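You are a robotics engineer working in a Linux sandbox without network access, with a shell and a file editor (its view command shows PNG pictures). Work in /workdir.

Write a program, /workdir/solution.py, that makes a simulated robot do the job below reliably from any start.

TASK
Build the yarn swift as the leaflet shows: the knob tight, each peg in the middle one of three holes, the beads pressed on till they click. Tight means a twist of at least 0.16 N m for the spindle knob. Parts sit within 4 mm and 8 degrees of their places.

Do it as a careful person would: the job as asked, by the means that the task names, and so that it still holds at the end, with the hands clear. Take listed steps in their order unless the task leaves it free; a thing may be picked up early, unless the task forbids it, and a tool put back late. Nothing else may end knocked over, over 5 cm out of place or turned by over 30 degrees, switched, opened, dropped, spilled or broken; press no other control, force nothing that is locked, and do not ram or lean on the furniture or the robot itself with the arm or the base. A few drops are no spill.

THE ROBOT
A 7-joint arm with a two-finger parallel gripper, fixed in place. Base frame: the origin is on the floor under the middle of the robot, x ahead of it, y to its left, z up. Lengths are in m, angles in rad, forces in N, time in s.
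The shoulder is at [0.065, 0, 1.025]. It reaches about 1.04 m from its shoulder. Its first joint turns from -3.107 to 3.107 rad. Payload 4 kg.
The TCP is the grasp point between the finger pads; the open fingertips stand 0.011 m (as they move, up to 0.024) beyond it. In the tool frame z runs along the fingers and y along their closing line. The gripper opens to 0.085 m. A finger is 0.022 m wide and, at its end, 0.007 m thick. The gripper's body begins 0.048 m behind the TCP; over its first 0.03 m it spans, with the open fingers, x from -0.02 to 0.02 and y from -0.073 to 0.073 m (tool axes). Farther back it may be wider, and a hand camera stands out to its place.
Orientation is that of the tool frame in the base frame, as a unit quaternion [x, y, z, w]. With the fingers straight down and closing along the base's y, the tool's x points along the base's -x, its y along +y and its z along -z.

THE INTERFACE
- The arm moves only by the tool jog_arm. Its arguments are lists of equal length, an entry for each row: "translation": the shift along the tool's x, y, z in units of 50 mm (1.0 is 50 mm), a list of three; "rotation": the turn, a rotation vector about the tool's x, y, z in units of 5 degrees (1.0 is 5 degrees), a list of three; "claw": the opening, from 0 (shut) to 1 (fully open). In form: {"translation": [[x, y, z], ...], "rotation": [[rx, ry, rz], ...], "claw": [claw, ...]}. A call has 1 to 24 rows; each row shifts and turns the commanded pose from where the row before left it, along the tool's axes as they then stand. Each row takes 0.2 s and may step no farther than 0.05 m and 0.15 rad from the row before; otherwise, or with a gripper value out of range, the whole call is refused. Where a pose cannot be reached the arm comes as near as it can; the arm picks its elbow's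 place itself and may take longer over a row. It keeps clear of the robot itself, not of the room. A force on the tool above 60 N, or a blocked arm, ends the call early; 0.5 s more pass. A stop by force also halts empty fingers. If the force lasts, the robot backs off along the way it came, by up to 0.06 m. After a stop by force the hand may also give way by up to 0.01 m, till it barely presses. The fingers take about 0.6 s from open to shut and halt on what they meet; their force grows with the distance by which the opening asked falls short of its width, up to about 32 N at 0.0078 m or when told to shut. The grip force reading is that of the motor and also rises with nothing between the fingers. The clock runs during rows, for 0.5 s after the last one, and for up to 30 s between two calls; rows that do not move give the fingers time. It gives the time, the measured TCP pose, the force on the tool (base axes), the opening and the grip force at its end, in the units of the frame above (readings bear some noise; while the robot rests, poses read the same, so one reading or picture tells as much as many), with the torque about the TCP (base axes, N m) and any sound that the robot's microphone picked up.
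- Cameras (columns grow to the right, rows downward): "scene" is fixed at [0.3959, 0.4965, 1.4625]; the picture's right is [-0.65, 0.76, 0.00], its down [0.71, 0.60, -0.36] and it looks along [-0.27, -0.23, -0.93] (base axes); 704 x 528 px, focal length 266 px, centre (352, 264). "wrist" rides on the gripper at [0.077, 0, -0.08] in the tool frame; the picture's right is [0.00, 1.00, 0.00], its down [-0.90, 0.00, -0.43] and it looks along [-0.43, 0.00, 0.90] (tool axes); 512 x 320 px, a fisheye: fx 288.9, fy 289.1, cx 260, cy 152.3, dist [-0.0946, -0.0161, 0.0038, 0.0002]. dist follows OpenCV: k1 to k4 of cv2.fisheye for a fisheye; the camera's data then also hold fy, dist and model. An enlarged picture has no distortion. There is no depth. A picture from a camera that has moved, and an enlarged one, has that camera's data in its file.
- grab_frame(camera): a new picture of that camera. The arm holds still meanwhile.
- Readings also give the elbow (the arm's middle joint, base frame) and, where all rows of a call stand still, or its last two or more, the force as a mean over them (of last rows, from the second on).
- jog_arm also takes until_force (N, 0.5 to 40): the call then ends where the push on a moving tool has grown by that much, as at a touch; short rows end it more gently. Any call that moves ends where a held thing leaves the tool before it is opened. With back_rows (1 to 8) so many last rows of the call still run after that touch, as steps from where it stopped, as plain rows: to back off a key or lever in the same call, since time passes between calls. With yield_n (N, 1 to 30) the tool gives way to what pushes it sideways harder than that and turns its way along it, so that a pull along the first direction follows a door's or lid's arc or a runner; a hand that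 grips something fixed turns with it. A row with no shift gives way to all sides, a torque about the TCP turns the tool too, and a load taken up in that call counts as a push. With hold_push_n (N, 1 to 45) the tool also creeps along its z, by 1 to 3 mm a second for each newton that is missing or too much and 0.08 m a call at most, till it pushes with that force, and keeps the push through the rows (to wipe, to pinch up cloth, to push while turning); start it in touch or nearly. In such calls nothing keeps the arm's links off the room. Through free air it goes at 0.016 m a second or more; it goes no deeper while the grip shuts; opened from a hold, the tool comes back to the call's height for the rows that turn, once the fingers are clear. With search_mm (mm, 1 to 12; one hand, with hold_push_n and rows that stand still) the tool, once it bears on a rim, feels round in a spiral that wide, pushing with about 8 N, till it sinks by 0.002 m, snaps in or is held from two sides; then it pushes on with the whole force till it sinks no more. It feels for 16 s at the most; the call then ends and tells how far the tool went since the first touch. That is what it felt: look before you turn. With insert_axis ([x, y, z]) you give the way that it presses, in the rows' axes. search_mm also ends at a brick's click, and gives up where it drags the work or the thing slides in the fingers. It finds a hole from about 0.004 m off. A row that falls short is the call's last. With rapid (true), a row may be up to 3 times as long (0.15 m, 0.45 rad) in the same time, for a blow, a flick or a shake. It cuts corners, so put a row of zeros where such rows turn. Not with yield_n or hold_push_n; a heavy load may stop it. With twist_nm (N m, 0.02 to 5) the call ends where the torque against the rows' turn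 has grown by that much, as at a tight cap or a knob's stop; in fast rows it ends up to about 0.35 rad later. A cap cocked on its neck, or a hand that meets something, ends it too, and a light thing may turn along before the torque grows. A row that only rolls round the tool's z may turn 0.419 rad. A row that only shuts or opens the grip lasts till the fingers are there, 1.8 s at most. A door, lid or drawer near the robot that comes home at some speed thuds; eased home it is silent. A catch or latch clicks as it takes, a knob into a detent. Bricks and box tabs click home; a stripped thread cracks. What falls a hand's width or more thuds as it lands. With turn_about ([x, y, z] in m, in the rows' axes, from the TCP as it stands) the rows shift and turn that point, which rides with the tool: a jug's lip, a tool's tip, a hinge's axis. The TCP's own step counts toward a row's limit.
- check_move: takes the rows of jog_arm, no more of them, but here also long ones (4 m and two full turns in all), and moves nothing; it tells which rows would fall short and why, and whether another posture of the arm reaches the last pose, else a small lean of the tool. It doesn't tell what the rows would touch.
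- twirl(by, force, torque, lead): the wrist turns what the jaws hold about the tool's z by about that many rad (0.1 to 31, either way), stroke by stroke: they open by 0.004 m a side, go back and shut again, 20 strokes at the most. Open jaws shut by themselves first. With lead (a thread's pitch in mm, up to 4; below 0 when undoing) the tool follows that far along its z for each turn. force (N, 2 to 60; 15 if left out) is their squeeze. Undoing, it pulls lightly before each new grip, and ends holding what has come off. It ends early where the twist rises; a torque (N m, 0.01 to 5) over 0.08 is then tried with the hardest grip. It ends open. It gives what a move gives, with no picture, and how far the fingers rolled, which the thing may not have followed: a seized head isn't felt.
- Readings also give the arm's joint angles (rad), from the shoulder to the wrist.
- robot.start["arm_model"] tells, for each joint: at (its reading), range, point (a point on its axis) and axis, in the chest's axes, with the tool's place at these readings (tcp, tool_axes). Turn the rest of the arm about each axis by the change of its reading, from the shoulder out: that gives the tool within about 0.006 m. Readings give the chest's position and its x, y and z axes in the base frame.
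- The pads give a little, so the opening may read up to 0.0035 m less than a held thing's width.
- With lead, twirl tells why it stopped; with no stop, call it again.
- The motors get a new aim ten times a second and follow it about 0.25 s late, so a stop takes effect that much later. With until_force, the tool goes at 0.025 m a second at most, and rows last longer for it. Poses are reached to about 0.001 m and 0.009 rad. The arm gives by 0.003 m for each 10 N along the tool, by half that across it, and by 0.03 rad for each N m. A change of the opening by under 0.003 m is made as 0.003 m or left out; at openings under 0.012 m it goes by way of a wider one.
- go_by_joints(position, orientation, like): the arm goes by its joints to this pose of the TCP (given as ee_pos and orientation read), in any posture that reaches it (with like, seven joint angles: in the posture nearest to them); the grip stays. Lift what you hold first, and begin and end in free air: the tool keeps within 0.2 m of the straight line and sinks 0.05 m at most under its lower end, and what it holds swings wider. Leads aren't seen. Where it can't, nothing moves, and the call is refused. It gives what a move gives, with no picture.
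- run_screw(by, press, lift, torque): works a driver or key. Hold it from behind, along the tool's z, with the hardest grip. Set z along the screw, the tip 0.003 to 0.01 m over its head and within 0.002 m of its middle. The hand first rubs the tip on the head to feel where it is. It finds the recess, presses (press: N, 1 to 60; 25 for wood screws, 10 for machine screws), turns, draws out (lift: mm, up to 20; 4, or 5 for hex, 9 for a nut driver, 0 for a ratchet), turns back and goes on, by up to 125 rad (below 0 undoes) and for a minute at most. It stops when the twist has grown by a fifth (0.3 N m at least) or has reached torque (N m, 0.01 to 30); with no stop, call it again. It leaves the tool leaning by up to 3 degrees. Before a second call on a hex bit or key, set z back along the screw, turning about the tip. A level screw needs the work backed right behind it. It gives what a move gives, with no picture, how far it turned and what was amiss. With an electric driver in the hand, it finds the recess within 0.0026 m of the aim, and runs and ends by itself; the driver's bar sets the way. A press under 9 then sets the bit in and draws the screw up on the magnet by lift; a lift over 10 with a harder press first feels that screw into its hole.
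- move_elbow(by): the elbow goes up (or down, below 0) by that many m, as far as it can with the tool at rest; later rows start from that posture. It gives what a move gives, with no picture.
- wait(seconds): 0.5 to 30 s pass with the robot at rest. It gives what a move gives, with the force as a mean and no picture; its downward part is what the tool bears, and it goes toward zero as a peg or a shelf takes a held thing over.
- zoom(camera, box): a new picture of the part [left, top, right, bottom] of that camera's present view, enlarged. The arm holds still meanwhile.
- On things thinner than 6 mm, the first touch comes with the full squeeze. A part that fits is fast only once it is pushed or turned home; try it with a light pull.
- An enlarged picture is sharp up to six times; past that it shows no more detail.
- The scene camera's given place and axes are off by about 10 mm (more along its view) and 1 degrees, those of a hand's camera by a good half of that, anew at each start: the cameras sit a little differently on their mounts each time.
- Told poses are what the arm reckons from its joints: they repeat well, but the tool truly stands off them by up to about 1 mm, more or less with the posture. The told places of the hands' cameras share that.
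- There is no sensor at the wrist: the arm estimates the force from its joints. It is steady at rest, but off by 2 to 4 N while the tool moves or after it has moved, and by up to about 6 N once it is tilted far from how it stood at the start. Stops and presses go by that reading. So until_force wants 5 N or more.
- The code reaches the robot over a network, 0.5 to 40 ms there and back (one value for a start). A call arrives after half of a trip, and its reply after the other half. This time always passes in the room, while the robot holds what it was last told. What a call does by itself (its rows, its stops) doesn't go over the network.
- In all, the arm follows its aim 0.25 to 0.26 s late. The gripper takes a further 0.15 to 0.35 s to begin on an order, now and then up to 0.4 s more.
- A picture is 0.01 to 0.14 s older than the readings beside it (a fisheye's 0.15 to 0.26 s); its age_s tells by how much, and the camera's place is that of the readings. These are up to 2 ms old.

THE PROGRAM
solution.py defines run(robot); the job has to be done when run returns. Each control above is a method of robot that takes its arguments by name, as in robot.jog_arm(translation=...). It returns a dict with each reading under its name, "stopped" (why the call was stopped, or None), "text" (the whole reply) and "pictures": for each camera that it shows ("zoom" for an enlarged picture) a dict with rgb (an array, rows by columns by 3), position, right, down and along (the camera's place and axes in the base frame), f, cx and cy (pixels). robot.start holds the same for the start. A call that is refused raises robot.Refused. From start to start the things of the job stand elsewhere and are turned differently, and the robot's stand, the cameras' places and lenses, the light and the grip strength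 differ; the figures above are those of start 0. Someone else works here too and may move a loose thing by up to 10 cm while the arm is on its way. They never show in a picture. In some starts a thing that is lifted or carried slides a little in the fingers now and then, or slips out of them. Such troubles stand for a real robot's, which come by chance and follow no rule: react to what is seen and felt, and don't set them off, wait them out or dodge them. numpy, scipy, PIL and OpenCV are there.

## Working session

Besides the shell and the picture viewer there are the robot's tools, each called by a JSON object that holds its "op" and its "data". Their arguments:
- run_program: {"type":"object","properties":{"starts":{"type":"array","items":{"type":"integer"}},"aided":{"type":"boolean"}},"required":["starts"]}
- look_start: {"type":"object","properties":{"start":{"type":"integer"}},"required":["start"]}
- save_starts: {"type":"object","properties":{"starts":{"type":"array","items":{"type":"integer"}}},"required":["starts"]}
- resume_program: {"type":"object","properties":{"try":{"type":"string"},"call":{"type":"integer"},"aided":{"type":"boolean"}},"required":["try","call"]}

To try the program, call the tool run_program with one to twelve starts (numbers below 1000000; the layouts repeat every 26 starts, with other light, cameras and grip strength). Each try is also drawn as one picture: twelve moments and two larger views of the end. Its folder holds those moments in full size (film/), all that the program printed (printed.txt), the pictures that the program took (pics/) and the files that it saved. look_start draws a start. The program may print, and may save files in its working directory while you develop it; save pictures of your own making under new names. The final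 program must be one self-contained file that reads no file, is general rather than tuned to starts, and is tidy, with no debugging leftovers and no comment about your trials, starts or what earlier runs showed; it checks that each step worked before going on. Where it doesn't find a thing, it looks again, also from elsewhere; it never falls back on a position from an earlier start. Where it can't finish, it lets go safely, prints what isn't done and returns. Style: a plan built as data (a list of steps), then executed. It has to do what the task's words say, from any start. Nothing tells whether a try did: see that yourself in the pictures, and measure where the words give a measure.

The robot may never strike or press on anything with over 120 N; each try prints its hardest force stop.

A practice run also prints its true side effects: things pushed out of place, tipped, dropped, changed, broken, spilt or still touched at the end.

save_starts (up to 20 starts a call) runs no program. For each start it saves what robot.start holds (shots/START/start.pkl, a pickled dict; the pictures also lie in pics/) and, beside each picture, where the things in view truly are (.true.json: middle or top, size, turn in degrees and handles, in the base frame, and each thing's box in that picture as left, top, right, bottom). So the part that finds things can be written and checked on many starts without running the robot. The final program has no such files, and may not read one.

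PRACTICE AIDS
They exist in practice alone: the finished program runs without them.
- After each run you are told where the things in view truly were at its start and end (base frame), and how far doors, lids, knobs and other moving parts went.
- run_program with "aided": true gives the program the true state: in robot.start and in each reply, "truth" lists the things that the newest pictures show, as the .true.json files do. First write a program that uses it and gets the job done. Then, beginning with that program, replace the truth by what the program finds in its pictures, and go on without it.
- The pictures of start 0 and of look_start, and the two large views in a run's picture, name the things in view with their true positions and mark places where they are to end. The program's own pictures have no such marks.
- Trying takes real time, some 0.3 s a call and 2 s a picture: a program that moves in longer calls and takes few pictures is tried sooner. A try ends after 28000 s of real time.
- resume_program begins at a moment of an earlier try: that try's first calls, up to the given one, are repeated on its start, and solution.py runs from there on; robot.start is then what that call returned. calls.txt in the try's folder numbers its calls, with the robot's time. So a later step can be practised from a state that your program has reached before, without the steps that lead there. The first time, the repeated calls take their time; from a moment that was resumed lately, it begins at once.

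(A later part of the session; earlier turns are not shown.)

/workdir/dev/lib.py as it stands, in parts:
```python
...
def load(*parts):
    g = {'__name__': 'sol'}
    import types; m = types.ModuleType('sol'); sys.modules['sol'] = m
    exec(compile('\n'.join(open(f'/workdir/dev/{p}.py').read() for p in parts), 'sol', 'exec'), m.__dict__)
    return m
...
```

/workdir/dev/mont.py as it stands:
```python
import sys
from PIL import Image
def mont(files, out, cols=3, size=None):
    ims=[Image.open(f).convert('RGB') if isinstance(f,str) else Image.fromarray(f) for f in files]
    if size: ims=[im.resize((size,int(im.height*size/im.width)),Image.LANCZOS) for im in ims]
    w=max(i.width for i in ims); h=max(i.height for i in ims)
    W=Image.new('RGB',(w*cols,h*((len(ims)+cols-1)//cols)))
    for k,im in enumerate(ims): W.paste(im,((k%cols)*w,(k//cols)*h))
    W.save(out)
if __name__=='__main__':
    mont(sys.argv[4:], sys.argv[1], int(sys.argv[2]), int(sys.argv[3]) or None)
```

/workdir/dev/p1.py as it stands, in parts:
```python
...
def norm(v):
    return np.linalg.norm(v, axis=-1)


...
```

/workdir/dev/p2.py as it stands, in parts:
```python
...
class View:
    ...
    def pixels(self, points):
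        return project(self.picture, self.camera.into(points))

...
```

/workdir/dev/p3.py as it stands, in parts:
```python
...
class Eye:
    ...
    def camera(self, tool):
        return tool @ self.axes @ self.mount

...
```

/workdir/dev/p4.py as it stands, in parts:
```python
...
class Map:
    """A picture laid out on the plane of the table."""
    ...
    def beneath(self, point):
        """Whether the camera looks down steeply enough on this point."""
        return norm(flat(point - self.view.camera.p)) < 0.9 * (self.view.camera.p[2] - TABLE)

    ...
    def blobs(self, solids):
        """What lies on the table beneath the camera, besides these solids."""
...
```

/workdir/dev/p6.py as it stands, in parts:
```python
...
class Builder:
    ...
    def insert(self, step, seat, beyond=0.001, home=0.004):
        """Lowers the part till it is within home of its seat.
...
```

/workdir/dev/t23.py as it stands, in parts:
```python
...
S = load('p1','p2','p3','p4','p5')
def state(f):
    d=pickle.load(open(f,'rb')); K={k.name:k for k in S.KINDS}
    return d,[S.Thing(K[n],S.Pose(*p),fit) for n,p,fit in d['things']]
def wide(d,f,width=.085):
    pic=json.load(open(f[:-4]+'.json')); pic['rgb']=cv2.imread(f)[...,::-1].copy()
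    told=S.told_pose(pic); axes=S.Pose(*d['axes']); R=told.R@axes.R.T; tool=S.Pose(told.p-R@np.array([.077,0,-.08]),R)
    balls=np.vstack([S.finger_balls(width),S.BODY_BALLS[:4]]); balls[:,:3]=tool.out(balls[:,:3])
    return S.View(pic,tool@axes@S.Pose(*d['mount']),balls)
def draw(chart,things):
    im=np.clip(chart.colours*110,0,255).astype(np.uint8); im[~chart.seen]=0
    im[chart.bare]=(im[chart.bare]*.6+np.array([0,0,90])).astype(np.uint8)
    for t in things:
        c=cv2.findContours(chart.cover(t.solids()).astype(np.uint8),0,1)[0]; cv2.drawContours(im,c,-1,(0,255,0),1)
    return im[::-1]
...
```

```bash
cd /workdir; awk '/== bead 4 on its peg/{f=1} f' runs/047_start10/log.txt | cut -c1-260 | sed -n 1,110p
```

```text
== bead 4 on its peg  t=1498
   t1500.6 [128.9 580.3 226.9] F [-3.3 -2.4  0.6] w0.0 el [ 181  240 1348] q [ 1.1  0.7 -0.3  1.2 -0.1  1.2  1.3]  
   t1502.5 [ 79.9 609.6 219.5] F [-1.7 -1.7 -0.5] w0.0 el [ 191  321 1262] q [ 1.2  1.  -0.7  0.8  0.3  1.6  1.8]  
   t1504.1 [ 56.8 620.8 216.2] F [-1.5 -2.  -0.4] w0.0 el [ 170  359 1215] q [ 1.3  1.1 -0.9  0.5  0.6  1.8  2. ]  
   t1505.6 [ 57.1 620.7 216.2] F [-1.6 -1.7 -0.5] w85.0 el [ 170  359 1215] q [ 1.3  1.1 -0.9  0.5  0.6  1.8  2. ]  
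   t1506.6 [ 57.1 620.8 216.2] F [-1.7 -1.7 -0.2] w85.0 el [ 170  359 1215] q [ 1.3  1.1 -0.9  0.5  0.6  1.8  2. ]  
   t1508.1 [ 57.1 620.7 216.2] F [-1.6 -1.6 -0.2] w33.5 el [ 170  359 1215] q [ 1.3  1.1 -0.9  0.5  0.6  1.8  2. ]  
   t1509.4 [ 55.2 649.9 216.8] F [-3.4 -2.  -0.7] w33.5 el [ 149  358 1227] q [ 1.3  1.1 -0.9  0.6  0.8  1.7  1.9]  
   t1511.2 [ 53.4 707.9 216.8] F [-2.3 -2.2  0.2] w33.5 el [ 102  366 1229] q [ 1.5  1.1 -0.9  0.7  1.1  1.6  1.7]  
   t1512.6 [ 53.1 707.4  87.1] F [-3.3 -1.3  0.2] w33.5 el [ 125  385 1181] q [ 1.4  1.2 -0.9  0.9  1.2  1.3  1.6]  
   t1513.6 [ 52.9 707.5  87.9] F [-3.5 -1.1  0.1] w33.5 el [ 124  384 1183] q [ 1.4  1.2 -0.9  0.9  1.2  1.3  1.6]  
   v165 peg bead q0.57 n60 at [ 63.48 713.29  11.4 ] d [-1.   -2.25  0.4 ] rot [ 0.    0.   -5.81]
   v165 peg bead q0.40 n60 at [ 59.91 711.65  -0.45] d [ 3.67  1.77 -0.45] rot [0. 0. 0.]
   v165 peg bead q0.20 n84 at [ 48.95 709.55  11.2 ] d [ 2.71 -0.34  0.2 ] rot [0.   0.   2.19]
   v165 peg bead q0.24 n84 at [ 50.45 707.35  11.7 ] d [3.73 0.55 0.7 ] rot [0.   0.   0.33]
   v165 peg bead q0.23 n84 at [ 51.19 706.04  10.48] d [ 3.04  2.03 -0.52] rot [ 0.    0.   -2.37]
   v165 peg bead q0.23 n84 at [ 52.37 703.64  10.8 ] d [ 2.01  1.84 -0.2 ] rot [ 0.   0.  -2.9]
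   v165 peg bead q0.25 n84 at [ 54.55 703.66   9.68] d [ 1.4   3.28 -1.32] rot [0.   0.   1.65]
   v165 peg bead q0.26 n84 at [ 56.14 701.18  12.73] d [-0.1   1.29  1.73] rot [0.   0.   1.74]
   v165 peg bead q0.35 n84 at [ 57.6  698.81  12.38] d [-1.72 -1.56  1.38] rot [0.   0.   0.62]
   v165 peg bead q0.38 n60 at [ 62.6  702.49   8.85] d [ 0.48  0.69 -2.15] rot [0.   0.   5.74]
   v165 peg bead q0.38 n60 at [ 65.25 704.99   8.07] d [ 0.92  0.98 -2.93] rot [0.   0.   6.98]
   v165 peg bead q0.32 n60 at [ 63.35 705.08  12.8 ] d [-2.4  -1.72  1.8 ] rot [0.   0.   2.99]
   v165 peg bead q0.33 n60 at [ 66.06 709.87   8.94] d [-0.18 -0.02 -2.06] rot [0.  0.  3.1]
   v165 peg bead q0.57 n60 at [ 63.48 711.89  12.19] d [-2.27 -1.08  1.19] rot [0.   0.   3.89]
   v165 peg bead q0.48 n60 at [ 63.24 714.16  11.06] d [-1.09 -1.61  0.06] rot [ 0.    0.   -2.85]
   v165 peg bead q0.43 n60 at [ 60.49 717.7   10.03] d [-1.63 -0.28 -0.97] rot [0.   0.   4.82]
   v165 peg bead q0.35 n60 at [ 60.12 719.36   7.66] d [ 0.79 -0.04 -3.34] rot [ 0.    0.   -1.53]
   v165 peg bead q0.42 n60 at [ 57.49 719.76   7.77] d [ 1.25 -0.13 -3.23] rot [ 0.    0.   -1.71]
   v165 peg bead q0.35 n60 at [ 50.77 716.41  14.52] d [-2.38 -2.99  3.52] rot [0.   0.   8.11]
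   v165 peg bead q0.25 n60 at [ 51.91 717.49  11.69] d [ 1.54 -0.49  0.69] rot [ 0.    0.   -2.03]
   v165 peg bead q0.14 n84 at [ 49.96 715.33  11.92] d [ 1.81 -0.44  0.92] rot [0.   0.   0.58]
   v165 peg bead q0.17 n84 at [ 50.07 714.06   9.71] d [ 3.34  1.09 -1.29] rot [ 0.    0.   -1.47]
   t1517.2 [ 52.3 707.   69.8] F [-2.6 -1.9 -0.2] w33.5 el [ 116  391 1167] q [ 1.4  1.2 -0.9  0.8  1.2  1.4  1.5]  
   t1519.9 [ 52.5 707.4  27.8] F [-2.3 -1.6  0.4] w33.5 el [ 117  399 1145] q [ 1.4  1.3 -0.9  0.9  1.2  1.3  1.4]  
   t1521.0 [ 52.9 707.4  27.7] F [-2.1 -0.9  0.4] w21.5 el [ 117  399 1145] q [ 1.4  1.3 -0.9  0.9  1.2  1.3  1.4]  
   t1522.9 [ 52.  707.3  61. ] F [-3.4 -1.1  1. ] w21.5 el [ 116  393 1162] q [ 1.4  1.2 -0.9  0.8  1.2  1.3  1.5]  
   t1524.9 [ 52.1 707.1 230.5] F [-2.8 -0.9 -1.4] w21.5 el [  80  370 1225] q [ 1.5  1.1 -0.9  0.6  1.1  1.6  1.7]  
   t1528.3 [156.5 625.9 230.7] F [-2.4 -1.  -0.4] w21.5 el [ 206  286 1295] q [ 1.1  0.9 -0.6  0.9  0.4  1.4  1. ]  
   t1530.2 [180.7 601.1 230.6] F [-1.5 -1.3 -0.2] w21.5 el [ 186  234 1351] q [ 1.1  0.7 -0.3  1.2 -0.   1.1  1. ]  
   t1532.0 [208.8 567.  230.7] F [-1.5 -2.1 -1.4] w21.5 el [ 145  178 1396] q [ 1.2  0.5 -0.   1.6 -0.4  0.8  1. ]  
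   t1534.1 [234.4 531.2 231.2] F [-2.9 -0.5  1.2] w21.5 el [ 122  124 1422] q [ 1.1  0.3  0.   1.9 -0.7  0.3  0.9]  
   t1535.8 [245.3 513.3 230.6] F [-4.  -0.5  0.2] w21.5 el [ 113  108 1428] q [ 1.2  0.3 -0.   2.1 -0.9  0.   1. ]  
   t1538.6 [265.2 476.6 230.3] F [-2.7  0.5 -0.6] w21.5 el [ 144  116 1420] q [ 1.   0.4 -0.5  2.3 -1.1 -0.7  0.8]  
   t1541.6 [283.9 430.4 230.5] F [-3.  -0.2  1. ] w21.5 el [ 152  226 1367] q [ 1.2  0.6 -0.7  2.2 -1.5 -1.4  0.5]  
   t1543.0 [290.  411.6 220.1] F [-2.4 -0.2  0.8] w21.5 el [ 157  279 1324] q [ 1.3  0.8 -0.7  2.1 -1.6 -1.7  0.4]  
   t1543.9 [290.4 411.3 200.5] F [-2.6 -0.5  0.4] w21.5 el [ 157  294 1309] q [ 1.3  0.8 -0.7  2.1 -1.5 -1.7  0.3]  
   t1545.0 [290.5 411.4 201. ] F [-2.6 -0.6  0.7] w21.5 el [ 157  294 1309] q [ 1.3  0.8 -0.7  2.1 -1.5 -1.7  0.3]  
   v166 cross q0.65 n223 at [322.78 559.62  62.  ] d [ 0.   -0.23  0.  ] rot [ 0.    0.   -0.18]
   t1546.1 [290.5 411.3 200.9] F [-2.7 -0.8  0.4] w21.5 el [ 157  294 1309] q [ 1.3  0.8 -0.7  2.1 -1.5 -1.7  0.3]  
   v167 peg bead q0.56 n43 at [304.09 412.88 188.38] d [-2.89 -1.25 -0.13] rot [-1.88  0.3  -0.  ]
   v167 peg bead q0.47 n43 at [307.29 418.2  190.87] d [0.32 4.07 2.36] rot [12.02  7.48  0.01]
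   v167 peg bead q0.58 n45 at [309.02 415.   179.85] d [ 2.03  0.89 -2.66] rot [-1.56 10.16 -0.02]
   v167 peg bead q0.35 n43 at [308.98 417.55 185.76] d [ 3.31  3.65 -2.91] rot [ 0.04  0.06 -0.  ]
   v167 peg bead q0.42 n40 at [307.26 418.11 191.49] d [-1.03  3.76  2.86] rot [-1.28 -0.46 -0.  ]
   v167 peg bead q0.25 n44 at [305.8  416.85 188.4 ] d [ 1.47  3.19 -0.75] rot [-0.13  0.15 -0.  ]
   v167 peg bead q0.47 n49 at [312.86 414.36 183.59] d [ 3.21 -0.23 -5.48] rot [ 0.47 -0.04  0.  ]
   v167 yarn peg q0.82 n66 at [346.4  421.27  66.8 ] d [-0.37 -0.19  0.  ] rot [0. 0. 0.]
   v167 yarn peg q0.82 n66 at [346.41 421.27  66.8 ] d [-0.37 -0.19  0.  ] rot [0. 0. 0.]
   t1548.0 [333.  418.6 191.7] F [-3.2  0.   0.4] w21.5 el [ 183  288 1306] q [ 1.2  0.8 -0.6  2.1 -1.4 -1.6  0.3]  
   t1549.3 [332.6 420.3 184.5] F [-2.6 -0.5  1.8] w21.5 el [ 183  294 1300] q [ 1.2  0.9 -0.6  2.1 -1.4 -1.6  0.3]  
   t1550.5 [332.7 419.2 184.6] F [-4.  -0.9  0.9] w21.5 el [ 183  293 1300] q [ 1.2  0.9 -0.6  2.1 -1.4 -1.6  0.3]  
   t1552.3 [333.  419.7 179.4] F [-3.9 -0.2  3. ] w21.5 el [ 181  299 1293] q [ 1.2  0.9 -0.6  2.1 -1.4 -1.6  0.3] stopped in row 5: the force on the tool changed by as much as was aske 
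   t1553.8 [333.9 419.7 179.2] F [-3.3 -1.7  4.5] w21.5 el [ 180  301 1292] q [ 1.2  0.9 -0.6  2.1 -1.4 -1.6  0.3] stopped in row 3: the force on the tool changed by as much as was aske 
   t1555.7 [332.6 419.4 190.4] F [-3.9 -0.7  0.5] w21.5 el [ 179  289 1306] q [ 1.2  0.8 -0.6  2.1 -1.4 -1.6  0.3]  
bead 4 on its peg: the peg bead doesn't go on
== bead 4 on its peg  t=1556
   t1557.2 [336.1 412.2 192.2] F [-2.5  0.1  1.2] w21.5 el [ 182  272 1321] q [ 1.2  0.8 -0.5  2.3 -1.2 -1.5  0.2]  
   t1558.4 [338.2 409.5 192.4] F [-4.1 -0.4  0.9] w21.5 el [ 183  262 1330] q [ 1.2  0.8 -0.5  2.4 -1.  -1.5  0.2]  
   t1559.7 [339.8 405.9 193.7] F [-4.3 -0.5  0.3] w21.5 el [ 193  252 1334] q [ 1.1  0.8 -0.4  2.5 -0.9 -1.5  0.1]  
   t1560.5 [339.8 405.1 193.5] F [-3.9 -0.4  1.5] w21.5 el [ 231  246 1319] q [ 1.   0.8 -0.6  2.5 -0.8 -1.6  0.2]  {'out of reach, approached as far as the arm can': 'row 1 (row 1: joint 4 at its end (1 is at the shoulder); short by 0.003 m and 0.087 rad)'}
   t1561.4 [340.1 404.5 194. ] F [-2.2 -1.8  0.8] w21.5 el [ 267  238 1303] q [ 0.9  0.9 -0.7  2.5 -0.8 -1.7  0.3]  {'out of reach, approached as far as the arm can': 'row 1 (row 1: joint 4 at its end (1 is at the shoulder); short by 0.003 m and 0.087 rad)'}
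   t1562.3 [340.5 404.5 194.2] F [-3.7 -0.9  1.9] w21.5 el [ 315  229 1267] q [ 0.8  1.  -0.9  2.5 -0.8 -1.8  0.4]  {'out of reach, approached as far as the arm can': 'row 1 (row 1: joint 4 at its end (1 is at the shoulder); short by 0.003 m and 0.087 rad)'}
   t1563.3 [340.7 405.1 194.2] F [-4.2 -0.4  1.1] w21.5 el [ 378  218 1191] q [ 0.6  1.2 -1.2  2.5 -0.8 -2.1  0.7]  {'out of reach, approached as far as the arm can': 'row 1 (row 1: joint 4, 6 at its end (1 is at the shoulder); short by 0.005 m and 0.105 rad)'
   t1564.1 [341.9 406.3 194.2] F [-3.8 -0.6  0.4] w21.5 el [ 381  216 1190] q [ 0.6  1.2 -1.2  2.5 -0.8 -2.   0.7]  {'out of reach, approached as far as the arm can': 'row 1 (row 1: joint 4, 6 at its end (1 is at the shoulder); short by 0.005 m and 0.105 rad)'
   t1564.8 [341.6 407.  194. ] F [-3.4 -0.6  0.8] w21.5 el [ 384  214 1184] q [ 0.6  1.2 -1.2  2.5 -0.7 -2.1  0.7]  {'out of reach, approached as far as the arm can': 'row 1 (row 1: joint 4, 6 at its end (1 is at the shoulder); short by 0.005 m and 0.105 rad)'
   t1565.8 [341.7 406.9 194.1] F [-3.5 -0.7  0.6] w21.5 el [ 384  214 1184] q [ 0.6  1.2 -1.2  2.5 -0.7 -2.1  0.7]  {'out of reach, approached as far as the arm can': 'row 1 (row 1: joint 4, 6 at its end (1 is at the shoulder); short by 0.005 m and 0.105 rad)'
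   t1566.5 [342.  408.  194.3] F [-3.4 -1.   1.3] w21.5 el [ 388  209 1181] q [ 0.6  1.2 -1.2  2.5 -0.7 -2.1  0.7]  {'out of reach, approached as far as the arm can': 'row 1 (row 1: joint 4, 6 at its end (1 is at the shoulder); short by 0.005 m and 0.105 rad)'
   t1567.2 [342.4 408.9 194.3] F [-4.4  0.3  0.7] w21.5 el [ 391  209 1177] q [ 0.6  1.2 -1.2  2.5 -0.7 -2.1  0.7]  {'out of reach, approached as far as the arm can': 'row 1 (row 1: joint 4, 6 at its end (1 is at the shoulder); short by 0.005 m and 0.105 rad)'
   t1568.0 [343.  409.9 194.1] F [-3. -1.  1.] w21.5 el [ 396  203 1176] q [ 0.6  1.2 -1.2  2.5 -0.7 -2.   0.8]  {'out of reach, approached as far as the arm can': 'row 1 (row 1: joint 4, 6 at its end (1 is at the shoulder); short by 0.005 m and 0.105 rad)'}
   t1568.7 [343.2 410.3 194.3] F [-3.8 -1.2  1.9] w21.5 el [ 397  201 1171] q [ 0.6  1.2 -1.3  2.5 -0.7 -2.   0.8]  {'out of reach, approached as far as the arm can': 'row 1 (row 1: joint 4, 6 at its end (1 is at the shoulder); short by 0.006 m and 0.122 rad)'
   t1569.5 [343.1 410.6 194.4] F [-3.  -1.4  0.5] w21.5 el [ 401  198 1169] q [ 0.6  1.2 -1.3  2.5 -0.7 -2.   0.8]  {'out of reach, approached as far as the arm can': 'row 1 (row 1: joint 4, 6 at its end (1 is at the shoulder); short by 0.005 m and 0.105 rad)'
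   t1570.2 [343.7 412.  194.9] F [-3.9 -1.1  1.9] w21.5 el [ 402  198 1167] q [ 0.5  1.2 -1.3  2.5 -0.7 -2.   0.8]  {'out of reach, approached as far as the arm can': 'row 1 (row 1: joint 4, 6 at its end (1 is at the shoulder); short by 0.005 m and 0.105 rad)'
bead 4 on its peg: the hand doesn't get to its place
== bead 4 on its peg  t=1570
   t1571.1 [343.8 411.8 194.9] F [-4.6  0.   1.1] w21.5 el [ 406  195 1162] q [ 0.5  1.3 -1.3  2.5 -0.7 -2.1  0.8]  {'out of reach, approached as far as the arm can': 'row 1 (row 1: joint 4, 6 at its end (1 is at the shoulder); short by 0.005 m and 0.105 rad)'
   t1571.8 [344.4 412.3 194.6] F [-3.6 -1.3  0.2] w21.5 el [ 408  192 1160] q [ 0.5  1.3 -1.3  2.5 -0.7 -2.   0.8]  {'out of reach, approached as far as the arm can': 'row 1 (row 1: joint 4, 6 at its end (1 is at the shoulder); short by 0.005 m and 0.105 rad)'
   t1572.6 [345.  412.8 195. ] F [-2.8 -2.2  1. ] w21.5 el [ 411  191 1157] q [ 0.5  1.3 -1.3  2.5 -0.7 -2.   0.9]  {'out of reach, approached as far as the arm can': 'row 1 (row 1: joint 4, 6 at its end (1 is at the shoulder); short by 0.005 m and 0.105 rad)'
   t1573.3 [345.  413.8 195. ] F [-3.8 -1.2  1.9] w21.5 el [ 414  188 1152] q [ 0.5  1.3 -1.3  2.5 -0.6 -2.1  0.9]  {'out of reach, approached as far as the arm can': 'row 1 (row 1: joint 4, 6 at its end (1 is at the shoulder); short by 0.005 m and 0.105 rad)'
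   t1574.1 [345.1 414.6 194.6] F [-3.8 -2.1  1.2] w21.5 el [ 415  187 1149] q [ 0.5  1.3 -1.3  2.5 -0.6 -2.1  0.9]  {'out of reach, approached as far as the arm can': 'row 1 (row 1: joint 4, 6 at its end (1 is at the shoulder); short by 0.006 m and 0.105 rad)'
   t1574.8 [346.1 414.8 195.9] F [-2.6 -0.9  1. ] w21.5 el [ 420  183 1144] q [ 0.5  1.3 -1.3  2.5 -0.6 -2.1  0.9]  {'out of reach, approached as far as the arm can': 'row 1 (row 1: joint 4, 6 at its end (1 is at the shoulder); short by 0.006 m and 0.105 rad)'
   t1575.5 [346.1 415.3 195.8] F [-3.4 -0.7  1.7] w21.5 el [ 423  180 1139] q [ 0.5  1.3 -1.4  2.5 -0.6 -2.1  1. ]  {'out of reach, approached as far as the arm can': 'row 1 (row 1: joint 4, 6 at its end (1 is at the shoulder); short by 0.005 m and 0.105 rad)'
   t1576.2 [345.7 416.3 195.9] F [-4.4 -1.3  2.1] w21.5 el [ 423  179 1138] q [ 0.5  1.3 -1.4  2.5 -0.6 -2.1  1. ]  {'out of reach, approached as far as the arm can': 'row 1 (row 1: joint 4, 6 at its end (1 is at the shoulder); short by 0.005 m and 0.105 rad)'
   t1577.0 [346.9 416.1 195.5] F [-2.8 -1.1  2.8] w21.5 el [ 427  175 1133] q [ 0.5  1.3 -1.4  2.5 -0.6 -2.   1. ]  {'out of reach, approached as far as the arm can': 'row 1 (row 1: joint 4, 6 at its end (1 is at the shoulder); short by 0.005 m and 0.087 rad)'
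   t1577.7 [347.2 417.  195.5] F [-4.3 -1.4  2.5] w21.5 el [ 427  174 1131] q [ 0.5  1.3 -1.4  2.5 -0.6 -2.   1. ]  {'out of reach, approached as far as the arm can': 'row 1 (row 1: joint 4, 6 at its end (1 is at the shoulder); short by 0.005 m and 0.105 rad)'
   t1578.5 [347.  417.8 195.4] F [-3.7 -0.3  0.9] w21.5 el [ 431  171 1123] q [ 0.5  1.3 -1.4  2.5 -0.6 -2.   1. ]  {'out of reach, approached as far as the arm can': 'row 1 (row 1: joint 4, 6 at its end (1 is at the shoulder); short by 0.005 m and 0.087 rad)'
   t1579.2 [347.8 418.5 195.4] F [-4.1 -0.3  1.1] w21.5 el [ 433  170 1122] q [ 0.5  1.4 -1.4  2.5 -0.6 -2.   1. ]  {'out of reach, approached as far as the arm can': 'row 1 (row 1: joint 4, 6 at its end (1 is at the shoulder); short by 0.005 m and 0.087 rad)'
   t1580.1 [348.  418.4 195.8] F [-3.6 -0.6  2. ] w21.5 el [ 434  168 1119] q [ 0.4  1.4 -1.4  2.5 -0.6 -2.1  1.1]  {'out of reach, approached as far as the arm can': 'row 1 (row 1: joint 4, 6 at its end (1 is at the shoulder); short by 0.005 m and 0.087 rad)'
bead 4 on its peg: the hand doesn't get to its place
== bead 4 on its peg  t=1580
   t1582.2 [347.9 418.7 207.7] F [-4.  -1.4  1.2] w21.5 el [ 360  168 1267] q [ 0.5  1.  -1.1  2.5 -0.7 -1.7  0.7]  
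   t1583.7 [348.7 418.6 231.2] F [-3.9 -0.9  0.9] w21.5 el [ 307  150 1330] q [ 0.6  0.8 -1.   2.5 -0.7 -1.5  0.6]  
   t1585.3 [379.2 464.1 230.8] F [-4.8 -1.6  1. ] w21.5 el [ 264  159 1356] q [ 0.7  0.7 -0.7  2.4 -0.6 -1.2  0.5]  
   t1587.6 [375.5 444.1 230.3] F [-3.4 -0.9  1.1] w21.5 el [ 237  136 1381] q [ 0.7  0.6 -0.4  2.5 -0.1 -1.1  0.2]  
   t1590.6 [369.6 414.7 229.9] F [-3.7 -0.4  2. ] w21.5 el [ 266   79 1381] q [ 0.4  0.6 -0.2  2.5  0.6 -1.1  0. ]  
   t1593.3 [361.7 386.1 230.4] F [-4.1 -1.1  1.6] w21.5 el [ 293   28 1374] q [ 0.1  0.6 -0.2  2.3  1.3 -1.1 -0.2]  
   t1594.9 [355.2 367.4 230.5] F [-3.3 -1.2  2. ] w21.5 el [ 300   48 1366] q [ 0.2  0.6 -0.   2.2  1.6 -1.2 -0.4]  
   t1595.9 [355.9 367.3 200.3] F [-3.5 -0.3  2.3] w21.5 el [ 324   75 1344] q [ 0.3  0.7  0.1  2.2  1.6 -1.3 -0.3]  
   t1597.0 [355.8 367.2 200.7] F [-3.6 -0.3  2.4] w21.5 el [ 322   75 1344] q [ 0.3  0.7  0.1  2.2  1.6 -1.3 -0.3]  
   v168 cross q0.71 n349 at [323.01 559.53  62.  ] d [ 0.23 -0.09  0.  ] rot [0.   0.   0.43]
```

```bash
cd /workdir; cat dev/t23.py; cat dev/lib.py; cut -c1-170 runs/047_start9/log.txt | grep -v '^   t' | head -120; ls runs/047_start9 runs/047_start9/pics | head -60
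```

```text
import sys; sys.path.insert(0,'/workdir/dev')
from lib import *
import cv2, json, glob, pickle
S = load('p1','p2','p3','p4','p5')
def state(f):
    d=pickle.load(open(f,'rb')); K={k.name:k for k in S.KINDS}
    return d,[S.Thing(K[n],S.Pose(*p),fit) for n,p,fit in d['things']]
def wide(d,f,width=.085):
    pic=json.load(open(f[:-4]+'.json')); pic['rgb']=cv2.imread(f)[...,::-1].copy()
    told=S.told_pose(pic); axes=S.Pose(*d['axes']); R=told.R@axes.R.T; tool=S.Pose(told.p-R@np.array([.077,0,-.08]),R)
    balls=np.vstack([S.finger_balls(width),S.BODY_BALLS[:4]]); balls[:,:3]=tool.out(balls[:,:3])
    return S.View(pic,tool@axes@S.Pose(*d['mount']),balls)
def draw(chart,things):
    im=np.clip(chart.colours*110,0,255).astype(np.uint8); im[~chart.seen]=0
    im[chart.bare]=(im[chart.bare]*.6+np.array([0,0,90])).astype(np.uint8)
    for t in things:
        c=cv2.findContours(chart.cover(t.solids()).astype(np.uint8),0,1)[0]; cv2.drawContours(im,c,-1,(0,255,0),1)
    return im[::-1]
if __name__=='__main__':
    d,T=state('/workdir/runs/047_start4/state_0315.pkl'); ims=[]
    for n in (315,320):
        v=wide(d,'/workdir/runs/047_start4/pics/%d_wrist.png'%n); chart=S.Map(v)
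        for t in T:
            place=S.shrunk(chart.cover(t.solids()),.004); o=place&chart.seen&~S.grown(chart.cover([s for u in T if u is not t for s in u.solids()]),.004)
            if o.sum(): print(n,t.kind.name,place.sum(),o.sum(),'%.2f'%chart.bare[o].mean())
        cv2.imwrite('/workdir/tmp/c%d.jpg'%n,draw(chart,T)[...,::-1])
import sys, pickle, numpy as np
sys.path.insert(0, '/workdir/dev')
from mont import mont
def load(*parts):
    g = {'__name__': 'sol'}
    import types; m = types.ModuleType('sol'); sys.modules['sol'] = m
    exec(compile('\n'.join(open(f'/workdir/dev/{p}.py').read() for p in parts), 'sol', 'exec'), m.__dict__)
    return m
np.set_printoptions(precision=2, suppress=True, linewidth=170)
def survey(S, s):
    d = pickle.load(open(f'/workdir/data/s{s}.pkl', 'rb')); views = []; truth = []
    for v in d['views']:
        balls = np.vstack([S.finger_balls(v['width']), S.BODY_BALLS[:4]]); balls[:, :3] = S.Pose(v['p'], v['R']).out(balls[:, :3])
        views.append(S.View(v['pic'], S.told_pose(v['pic']), balls))
        for t in v['truth']:
            if not any(u['name'] == t['name'] and np.linalg.norm(np.subtract(u['centre'], t['centre'])) < .005 for u in truth): truth.append(t)
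    return d, views, truth
def recorded(S, f):
    import cv2
    d = pickle.load(open(f, 'rb')); pic = dict(d['picture'], rgb=cv2.imdecode(d['png'], 1))
    v = S.View(pic, S.Pose(*d['camera']), d['fingers'])
    for c in d['calls']:
        c['pose'] = S.Pose(*c['pose']); c['out'] = S.Pose(*c['out']); c['others'] = [S.Solid(S.Pose(*p), h, r) for p, h, r in c['others']]
    return v, d['calls']
def overlay(S, v, kind, pose, others=(), k=1, im=None):
    import cv2
    im = cv2.resize(v.rgb, None, fx=k, fy=k, interpolation=cv2.INTER_CUBIC) if im is None else im
    P, _ = v.outline(kind, pose, others)
    for u in (v.pixels(pose.out(P)) if len(P) else []): cv2.circle(im, tuple(np.round((u + .5) * k - .5).astype(int).tolist()), 1, (255, 0, 255), -1)
    return im
== find the table  t=0
== calibrate the hand camera  t=0
   v1 ball bearing q0.10 n160 at [563.86  23.33   3.43] d [ -6.14 -11.67   3.43] rot [0. 0. 0.]
   v1 thrust washer q1.00 n80 at [568.32  34.63  -0.34] d [-1.68 -0.37 -0.34] rot [0. 0. 0.]
   v2 ball bearing q0.14 n116 at [433.91  93.58 -28.82] d [-15.78  27.31 -28.82] rot [0. 0. 0.]
   v2 brass collar q0.16 n56 at [434.39  73.12   0.24] d [-15.3    6.84   0.24] rot [0. 0. 0.]
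   v2 spindle knob q0.10 n105 at [440.53  75.53  -0.74] d [-9.16  9.26 -0.74] rot [  0.    0.  -11.9]
   v2 spindle knob q0.09 n102 at [438.55  81.76 -13.78] d [-11.14  15.48 -13.78] rot [ 0.    0.   -2.55]
   v2 spindle knob q0.08 n106 at [441.08  75.85  -0.21] d [-8.61  9.57 -0.21] rot [ 0.    0.   -9.36]
   v3 ball bearing q1.00 n160 at [642.97 166.02   1.12] d [-3.03 -2.98  1.12] rot [0. 0. 0.]
   v3 brass collar q0.33 n80 at [639.05 165.57   5.83] d [-6.95 -3.43  5.83] rot [0. 0. 0.]
   v3 spindle knob q0.41 n152 at [643.75 166.57   3.5 ] d [-2.25 -2.43  3.5 ] rot [ 0.    0.   -2.68]
   v3 spindle knob q0.45 n152 at [642.07 165.49   8.4 ] d [-3.93 -3.51  8.4 ] rot [0.   0.   1.19]
   v3 spindle knob q0.45 n152 at [641.96 165.51   8.54] d [-4.04 -3.49  8.54] rot [ 0.    0.   -6.33]
   v4 ball bearing q0.14 n74 at [353.33 185.68  -1.96] d [-11.67   9.68  -1.96] rot [0. 0. 0.]
   v4 brass collar q0.33 n33 at [352.65 186.66   1.58] d [-12.35  10.66   1.58] rot [0. 0. 0.]
   v4 spindle knob q0.29 n93 at [376.15 170.08  45.73] d [11.15 -5.92 45.73] rot [ 0.    0.   -0.36]
   v4 spindle knob q0.24 n92 at [361.74 182.98  -1.63] d [-3.26  6.98 -1.63] rot [0.   0.   5.32]
   v4 spindle knob q0.16 n91 at [359.15 185.87 -11.31] d [ -5.85   9.87 -11.31] rot [0.   0.   4.77]
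   v5 ball bearing q0.21 n160 at [603.73 238.54  -9.29] d [-2.27 -0.46 -9.29] rot [0. 0. 0.]
   v5 brass collar q0.30 n80 at [601.63 232.15   4.31] d [-4.37 -6.85  4.31] rot [0. 0. 0.]
   v5 spindle knob q0.81 n154 at [602.23 234.36   1.77] d [-3.77 -4.64  1.77] rot [ 0.    0.   10.47]
   v5 spindle knob q0.82 n154 at [602.25 234.4    1.68] d [-3.75 -4.6   1.68] rot [ 0.    0.   -1.54]
   v5 spindle knob q0.77 n154 at [602.19 234.33   1.85] d [-3.81 -4.67  1.85] rot [  0.     0.   -13.48]
   v6 ball bearing q0.10 n114 at [344.12 256.78  -9.35] d [-19.27   4.83  -9.35] rot [0. 0. 0.]
   v6 brass collar q0.14 n80 at [355.21 260.94  -9.05] d [-8.18  8.99 -9.05] rot [0. 0. 0.]
   v6 spindle knob q0.14 n154 at [370.3  258.76 -25.01] d [  6.92   6.81 -25.01] rot [ 0.   0.  -6.1]
   v6 spindle knob q0.12 n137 at [377.2  242.93   1.45] d [13.82 -9.02  1.45] rot [0.  0.  5.2]
   v6 spindle knob q0.12 n138 at [374.04 246.95  -8.06] d [10.65 -5.01 -8.06] rot [ 0.    0.   -6.31]
   v7 peg bead q0.95 n60 at [395.98 332.2   -1.87] d [-1.02 -2.8  -1.87] rot [0. 0. 0.]
   v8 base q0.12 n232 at [485.17 205.72   1.6 ] d [6.14 9.14 1.6 ] rot [0. 0. 0.]
   v8 peg rack q0.93 n80 at [468.79 203.6    2.68] d [-10.23   7.02   2.68] rot [ 0.    0.   -0.08]
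   v8 peg rack q0.17 n80 at [470.77 202.65  -0.81] d [-8.26  6.07 -0.81] rot [0.   0.   0.92]
   v8 peg rack q0.17 n80 at [464.08 193.51   2.96] d [-14.95  -3.07   2.96] rot [ 0.    0.   -0.21]
   v8 peg rack q0.11 n80 at [475.37 180.47   0.22] d [ -3.65 -16.11   0.22] rot [0.   0.   3.91]
   v8 peg rack q0.11 n80 at [477.61 186.05   1.36] d [ -1.41 -10.53   1.36] rot [ 0.    0.   -0.95]
   v8 peg rack q0.12 n80 at [480.34 196.94  -7.36] d [ 1.32  0.36 -7.36] rot [0.   0.   1.38]
   v8 peg rack q0.17 n80 at [481.64 197.39  -2.46] d [ 2.62  0.81 -2.46] rot [ 0.    0.   -1.27]
   v8 peg rack q0.12 n80 at [472.82 208.86  -4.7 ] d [-6.2  12.28 -4.7 ] rot [ 0.    0.   -0.76]
   v9 dark arm q0.69 n208 at [397.06 140.87   1.5 ] d [ 12.93 -10.56   1.5 ] rot [0.  0.  0.3]
   v9 dark arm q0.53 n227 at [368.57 169.25   0.33] d [-1.57  3.53  0.33] rot [0.   0.   0.33]
   v9 dark arm q0.60 n208 at [354.87 183.4    1.18] d [-1.27  3.4   1.18] rot [0.   0.   0.33]
   v9 dark arm q0.59 n204 at [354.89 183.42   1.24] d [ 12.75 -10.87   1.24] rot [0.   0.   0.33]
   v9 dark arm q0.66 n187 at [326.57 211.85   0.9 ] d [-1.57  3.27  0.9 ] rot [0.   0.   0.32]
   v9 dark arm q0.66 n186 at [326.6  211.85   1.  ] d [ 12.45 -11.02   1.  ] rot [0.   0.   0.31]
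   v9 dark arm q0.65 n187 at [298.13 240.33   0.36] d [-2.02  3.17  0.36] rot [0.   0.   0.32]
   v9 dark arm q0.58 n196 at [284.42 254.22   0.52] d [-1.74  2.78  0.52] rot [0.   0.   0.34]
   v9 dark arm q0.57 n195 at [284.42 254.21   0.5 ] d [ 12.26 -11.52   0.5 ] rot [0.   0.   0.34]
   v9 dark arm q0.63 n228 at [256.31 282.84   1.18] d [-1.86  2.82  1.18] rot [0.   0.   0.35]
   v9 dark arm q0.63 n227 at [256.32 282.86   1.25] d [ 12.15 -11.44   1.25] rot [0.   0.   0.34]
   v9 dark arm q1.00 n205 at [228.24 311.33   1.4 ] d [-1.93  2.74  1.4 ] rot [0.   0.   0.32]
   v9 dark arm q1.00 n203 at [228.25 311.34   1.44] d [ 12.07 -11.53   1.44] rot [0.   0.   0.32]
   v10 dark arm q0.30 n53 at [247.01 331.39   0.13] d [ 8.34 -6.43  0.13] rot [ 0.    0.   -1.16]
   v10 dark arm q0.22 n50 at [225.11 332.5    0.54] d [  2.56 -17.16   0.54] rot [ 0.    0.   -3.88]
   v10 dark arm q0.15 n121 at [197.35 365.35  -2.29] d [-9.09  3.86 -2.29] rot [0.   0.   2.15]
   v10 dark arm q0.08 n101 at [196.15 360.1   -0.96] d [  5.84 -13.24  -0.96] rot [0.   0.   0.35]
   v10 dark arm q0.09 n152 at [186.3  379.2    0.31] d [12.11 -5.98  0.31] rot [ 0.    0.   -0.51]
   v10 dark arm q0.08 n96 at [162.63 382.41   0.68] d [  4.56 -14.6    0.68] rot [ 0.    0.   -0.47]
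   v10 dark arm q0.09 n104 at [127.55 409.78  -0.7 ] d [-14.4    0.93  -0.7 ] rot [0.   0.   0.32]
   v10 dark arm q0.10 n100 at [110.42 423.17  -0.24] d [-15.41   2.49  -0.24] rot [ 0.    0.   -0.53]
   v10 dark arm q0.16 n70 at [ 95.9  433.46  -0.71] d [-13.81   0.94  -0.71] rot [0.   0.   0.09]
   v10 dark arm q0.17 n69 at [ 94.52 434.    -2.45] d [  0.93 -10.36  -2.45] rot [0.   0.   0.16]
   v10 dark arm q0.13 n94 at [ 64.27 457.81   0.  ] d [-13.2    1.61   0.  ] rot [ 0.    0.   -0.26]
   v10 dark arm q0.16 n122 at [ 72.   461.37  -6.51] d [10.65 -6.67 -6.51] rot [ 0.   0.  -0.7]
   v10 dark arm q0.07 n84 at [ 29.18 477.89  -0.08] d [-16.05  -1.98  -0.08] rot [0.   0.   1.36]
   v11 base q0.77 n230 at [351.92 514.35   0.48] d [-0.58 -3.15  0.48] rot [0. 0. 0.]
   v12 yarn peg q0.84 n104 at [504.28 205.31   6.3 ] d [-0.35  0.49  1.6 ] rot [0. 0. 0.]
   v12 yarn peg q0.90 n104 at [470.54 168.03   6.45] d [-0.58  0.32  1.75] rot [0. 0. 0.]
   v12 yarn peg q0.92 n104 at [466.59 239.25   7.79] d [-0.93  0.93  3.09] rot [0. 0. 0.]
   v12 yarn peg q0.95 n104 at [433.2  201.88   6.78] d [-0.82  0.68  2.08] rot [0. 0. 0.]
   v13 pale arm q0.54 n323 at [341.59 315.56   3.78] d [-14.79  10.08   3.78] rot [0.   0.   0.01]
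   v13 pale arm q0.54 n328 at [337.14 319.92  -1.03] d [-4.73  0.67 -1.03] rot [ 0.    0.   -0.01]
   v13 pale arm q0.59 n361 at [323.65 332.55   3.37] d [-3.71 -0.46  3.37] rot [ 0.    0.   -0.02]
   v13 pale arm q0.58 n370 at [323.65 332.56   3.16] d [ 10.8  -14.21   3.16] rot [ 0.    0.   -0.02]
   v13 pale arm q0.71 n409 at [294.72 360.03   3.09] d [-3.62 -0.5   3.09] rot [ 0.    0.   -0.02]
   v13 pale arm q0.69 n422 at [294.72 360.04   2.98] d [ 10.89 -14.26   2.98] rot [ 0.    0.   -0.02]
   v13 pale arm q1.00 n436 at [265.71 387.6    2.9 ] d [-3.6  -0.46  2.9 ] rot [ 0.    0.   -0.02]
   v13 pale arm q1.00 n436 at [265.71 387.6    2.9 ] d [ 10.91 -14.22   2.9 ] rot [ 0.    0.   -0.02]
   v13 pale arm q0.66 n436 at [236.69 415.13   2.9 ] d [-3.61 -0.46  2.9 ] rot [ 0.    0.   -0.03]
   v13 pale arm q0.66 n436 at [236.68 415.13   2.9 ] d [ 10.9  -14.22   2.9 ] rot [ 0.    0.   -0.03]
   v13 pale arm q0.50 n423 at [207.74 442.61   2.79] d [-3.53 -0.5   2.79] rot [ 0.    0.   -0.02]
   v13 pale arm q0.50 n422 at [207.72 442.62   2.84] d [ 10.96 -14.26   2.84] rot [ 0.    0.   -0.02]
   v13 pale arm q0.52 n379 at [192.04 457.71   1.07] d [  9.79 -12.93   1.07] rot [ 0.    0.   -0.09]
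   v14 yarn rest disc q1.00 n80 at [ 84.58 552.82   2.07] d [ 0.58 -3.18  2.07] rot [0. 0. 0.]
   v15 peg bead q0.90 n60 at [217.55 569.03  -0.56] d [-0.45 -2.97 -0.56] rot [0. 0. 0.]
   v16 peg bead q0.92 n60 at [126.03 644.58  -1.42] d [ 0.03 -2.42 -1.42] rot [0. 0. 0.]
   v17 ball bearing q0.12 n113 at [ 84.11 636.32  -5.71] d [-12.55 -14.13  -5.71] rot [0. 0. 0.]
   v17 brass collar q0.13 n55 at [ 91.71 634.72  -0.15] d [ -4.95 -15.72  -0.15] rot [0. 0. 0.]
   v17 spindle knob q0.21 n94 at [ 62.87 647.19 -54.66] d [-33.79  -3.25 -54.66] rot [ 0.    0.   -8.16]
   v17 spindle knob q0.13 n92 at [ 88.75 637.33  -1.99] d [ -7.91 -13.11  -1.99] rot [0.   0.   2.11]
   v17 spindle knob q0.15 n93 at [ 74.19 642.9  -27.93] d [-22.47  -7.54 -27.93] rot [ 0.    0.   -7.84]
   v18 yarn rest disc q1.00 n80 at [205.96 694.31   4.2 ] d [-0.04 -3.69  4.2 ] rot [0. 0. 0.]
   v19 peg bead q1.00 n60 at [ 35.01 757.28  -0.36] d [ 1.01 -2.72 -0.36] rot [0. 0. 0.]
   v20 yarn rest disc q1.00 n80 at [136.28 788.67   3.18] d [ 0.78 -4.83  3.18] rot [0. 0. 0.]
   v21 ball bearing q0.21 n160 at [616.61 448.01  -0.58] d [-3.39 -1.99 -0.58] rot [0. 0. 0.]
   v21 thrust washer q0.46 n80 at [615.42 445.43  15.21] d [-4.58 -4.57 15.21] rot [0. 0. 0.]
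   v21 brass collar q1.00 n80 at [617.07 446.48   4.58] d [-2.93 -3.52  4.58] rot [0. 0. 0.]
   v22 ball bearing q1.00 n160 at [643.02 165.34   3.58] d [-0.98 -2.66  3.58] rot [0. 0. 0.]
   v22 brass collar q0.33 n80 at [645.11 163.71   7.89] d [ 1.11 -4.29  7.89] rot [0. 0. 0.]
   v22 spindle knob q0.25 n140 at [640.15 168.96  -2.37] d [-3.85  0.96 -2.37] rot [0.   0.   2.57]
   v22 spindle knob q0.31 n140 at [643.41 164.51  15.33] d [-0.59 -3.49 15.33] rot [ 0.    0.   -3.35]
   v22 spindle knob q0.29 n140 at [643.32 164.77  13.06] d [-0.68 -3.23 13.06] rot [0.  0.  2.7]
   v23 ball bearing q0.14 n111 at [621.88 307.95 -27.45] d [-19.22  12.72 -27.45] rot [0. 0. 0.]
   v23 brass collar q0.14 n80 at [632.64 306.47 -12.96] d [ -8.46  11.24 -12.96] rot [0. 0. 0.]
   v23 spindle knob q0.14 n93 at [623.87 307.8  -27.05] d [-17.23  12.57 -27.05] rot [  0.    0.  -15.6]
   v23 spindle knob q0.22 n93 at [622.46 317.09 -47.16] d [-18.64  21.86 -47.16] rot [  0.     0.   -16.98]
   v23 spindle knob q0.18 n92 at [622.24 317.48 -45.43] d [-18.86  22.25 -45.43] rot [ 0.    0.   -6.32]
   v24 ball bearing q0.07 n113 at [694.45 -30.66   8.43] d [-15.99   5.     8.43] rot [0. 0. 0.]
   v24 brass collar q0.12 n59 at [696.69 -25.9    2.04] d [-13.75   9.76   2.04] rot [0. 0. 0.]
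   v25 yarn rest disc q1.00 n80 at [ 84.12 552.82   3.61] d [ 0.25 -0.78  3.61] rot [0. 0. 0.]
   v25 yarn rest disc q1.00 n80 at [ 84.12 552.82   3.62] d [ 0.25 -0.78 -2.38] rot [0. 0. 0.]
   v25 yarn rest disc q1.00 n80 at [ 84.12 552.82   3.61] d [ 0.25 -0.78  9.61] rot [0. 0. 0.]
   v26 yarn rest disc q1.00 n80 at [ 83.16 552.87   4.15] d [-0.96  0.05  0.54] rot [0. 0. 0.]
   v26 yarn rest disc q1.00 n80 at [ 83.15 552.87   4.15] d [-0.96  0.05 -5.46] rot [0. 0. 0.]
   v26 yarn rest disc q1.00 n80 at [ 83.16 552.87   4.15] d [-0.96  0.05  6.54] rot [0. 0. 0.]
   v27 yarn rest disc q1.00 n80 at [ 84.01 552.34   2.79] d [ 0.85 -0.53 -1.36] rot [0. 0. 0.]
   v27 yarn rest disc q0.42 n80 at [ 85.68 552.11   5.61] d [ 2.52 -0.76 -4.54] rot [0. 0. 0.]
   v27 yarn rest disc q1.00 n80 at [ 84.   552.34   2.79] d [ 0.85 -0.53  4.64] rot [0. 0. 0.]
   v28 yarn rest disc q1.00 n80 at [ 83.63 551.56   2.98] d [-0.38 -0.78  0.18] rot [0. 0. 0.]
   v28 yarn rest disc q1.00 n80 at [ 83.63 551.56   2.98] d [-0.38 -0.78 -5.81] rot [0. 0. 0.]
runs/047_start9:
calls.txt
film
film.png
log.txt
pics
printed.txt
solution.py
state_0000.pkl
state_0137.pkl
v001.jpg
v001.pkl
v002.jpg
v002.pkl
v003.jpg
v003.pkl
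v004.jpg
v004.pkl
v005.jpg
v005.pkl
v006.jpg
v006.pkl
v007.jpg
v007.pkl
v008.jpg
v008.pkl
v009.jpg
v009.pkl
v010.jpg
v010.pkl
v011.jpg
v011.pkl
v012.jpg
v012.pkl
v013.jpg
v013.pkl
v014.jpg
v014.pkl
v015.jpg
v015.pkl
v016.jpg
v016.pkl
v017.jpg
v017.pkl
v018.jpg
v018.pkl
v019.jpg
v019.pkl
v020.jpg
v020.pkl
v021.jpg
v021.pkl
v022.jpg
v022.pkl
v023.jpg
v023.pkl
v024.jpg
v024.pkl
v025.jpg
v025.pkl
```

```bash
cd /workdir; cat > dev/t24.py <<'E'
import sys; sys.path.insert(0,'/workdir/dev')
from t23 import *
run, st, pt = sys.argv[1], sys.argv[2], np.array([float(sys.argv[3]), float(sys.argv[4]), .745])
d,T=state(f'/workdir/runs/{run}/state_{st}.pkl'); print('bearing', d['bearing']/S.DEG); fs=[]
for f in sorted(glob.glob(f'/workdir/runs/{run}/pics/*_wrist.png'), key=lambda f:int(f.split('/')[-1].split('_')[0])):
    if int(f.split('/')[-1].split('_')[0]) < int(sys.argv[5]): continue
    v=wide(d,f); 
    try: chart=S.Map(v)
    except Exception as e: print(f,e); continue
    if chart.beneath(pt):
        uv=v.pixels(pt); print(f.split('/')[-1], 'cam', v.camera.p, 'uv', uv, [(b.pose.p[:2].round(3).tolist(), round(b.length,3), round(b.breadth,3), b.colour.round(2).tolist()) for b in chart.blobs([]) if S.norm(b.pose.p-pt)<.06])
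        im=draw(chart,[]); o='/workdir/tmp/c%d.jpg'%len(fs); cv2.imwrite(o,im[...,::-1]); fs+= [f,o]
print(' '.join(fs[:12]))
E
python3 dev/t24.py 047_start9 0137 -0.041 0.761 0
```

```text
bearing 24.82367564671382
```

```bash
cd /workdir; python3 - <<'E'
import pickle,glob,numpy as np
for r in ('047','045','041'):
  for d in sorted(glob.glob(f'runs/{r}_start*')):
    fs=sorted(glob.glob(d+'/state_*.pkl'))
    if len(fs)<2: continue
    s=pickle.load(open(fs[-1],'rb')); 
    t=np.unpackbits(s['table'])
    import sys; sys.path.insert(0,'dev')
    G=np.stack(np.meshgrid(np.arange(-0.95,1.1,.002),np.arange(-1,1,.002)),-1)
    m=t[:G.shape[0]*G.shape[1]].reshape(G.shape[:2])>0
    P=G[m]-(.06,0); r_=np.hypot(*P.T); a=np.degrees(np.arctan2(P[:,1],P[:,0]))[(r_>.4)&(r_<.8)]
    print(d,'%.0f'%np.degrees(s['bearing']),'seen table az',np.percentile(a,[.5,50,99.5]).round())
E
ls runs/047_start9/pics | head -5; ls shots
```

```text
runs/047_start0 51 seen table az [-11.  46. 110.]
runs/047_start1 47 seen table az [-14.  44. 106.]
runs/047_start10 52 seen table az [-11.  46. 110.]
runs/047_start11 50 seen table az [-13.  45. 110.]
runs/047_start12 37 seen table az [-16.  43. 109.]
runs/047_start2 36 seen table az [-11.  47. 102.]
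runs/047_start3 35 seen table az [-20.  47. 101.]
runs/047_start4 46 seen table az [ -9.  44. 102.]
runs/047_start6 48 seen table az [-12.  43. 106.]
runs/047_start7 48 seen table az [-16.  43. 110.]
runs/047_start8 53 seen table az [-19.  48. 114.]
runs/047_start9 25 seen table az [-14.  45. 109.]
runs/045_start0 51 seen table az [-11.  46. 110.]
runs/045_start1 47 seen table az [-14.  44. 106.]
runs/045_start12 37 seen table az [-16.  43. 109.]
runs/045_start3 35 seen table az [-20.  47. 101.]
runs/045_start4 46 seen table az [ -9.  44. 102.]
runs/045_start5 44 seen table az [-18.  44. 109.]
runs/045_start6 48 seen table az [-12.  43. 106.]
runs/045_start7 48 seen table az [-16.  43. 110.]
000_scene.json
000_scene.png
000_wrist.json
000_wrist.png
007_wrist.json
0
1
10
11
12
2
3
4
5
6
7
8
9
```

```bash
cd /workdir; python3 dev/mont.py tmp/m.jpg 2 700 runs/047_start9/pics/000_scene.png runs/047_start9/film/$(ls runs/047_start9/film | tail -1) runs/047_start8/pics/000_scene.png runs/047_start6/pics/000_scene.png; ls runs/047_start9/film
```

```text
00_0s.png
01_18s.png
02_36s.png
03_53s.png
04_71s.png
05_89s.png
06_116s.png
07_140s.png
08_165s.png
09_198s.png
10_233s.png
11_271s.png
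```

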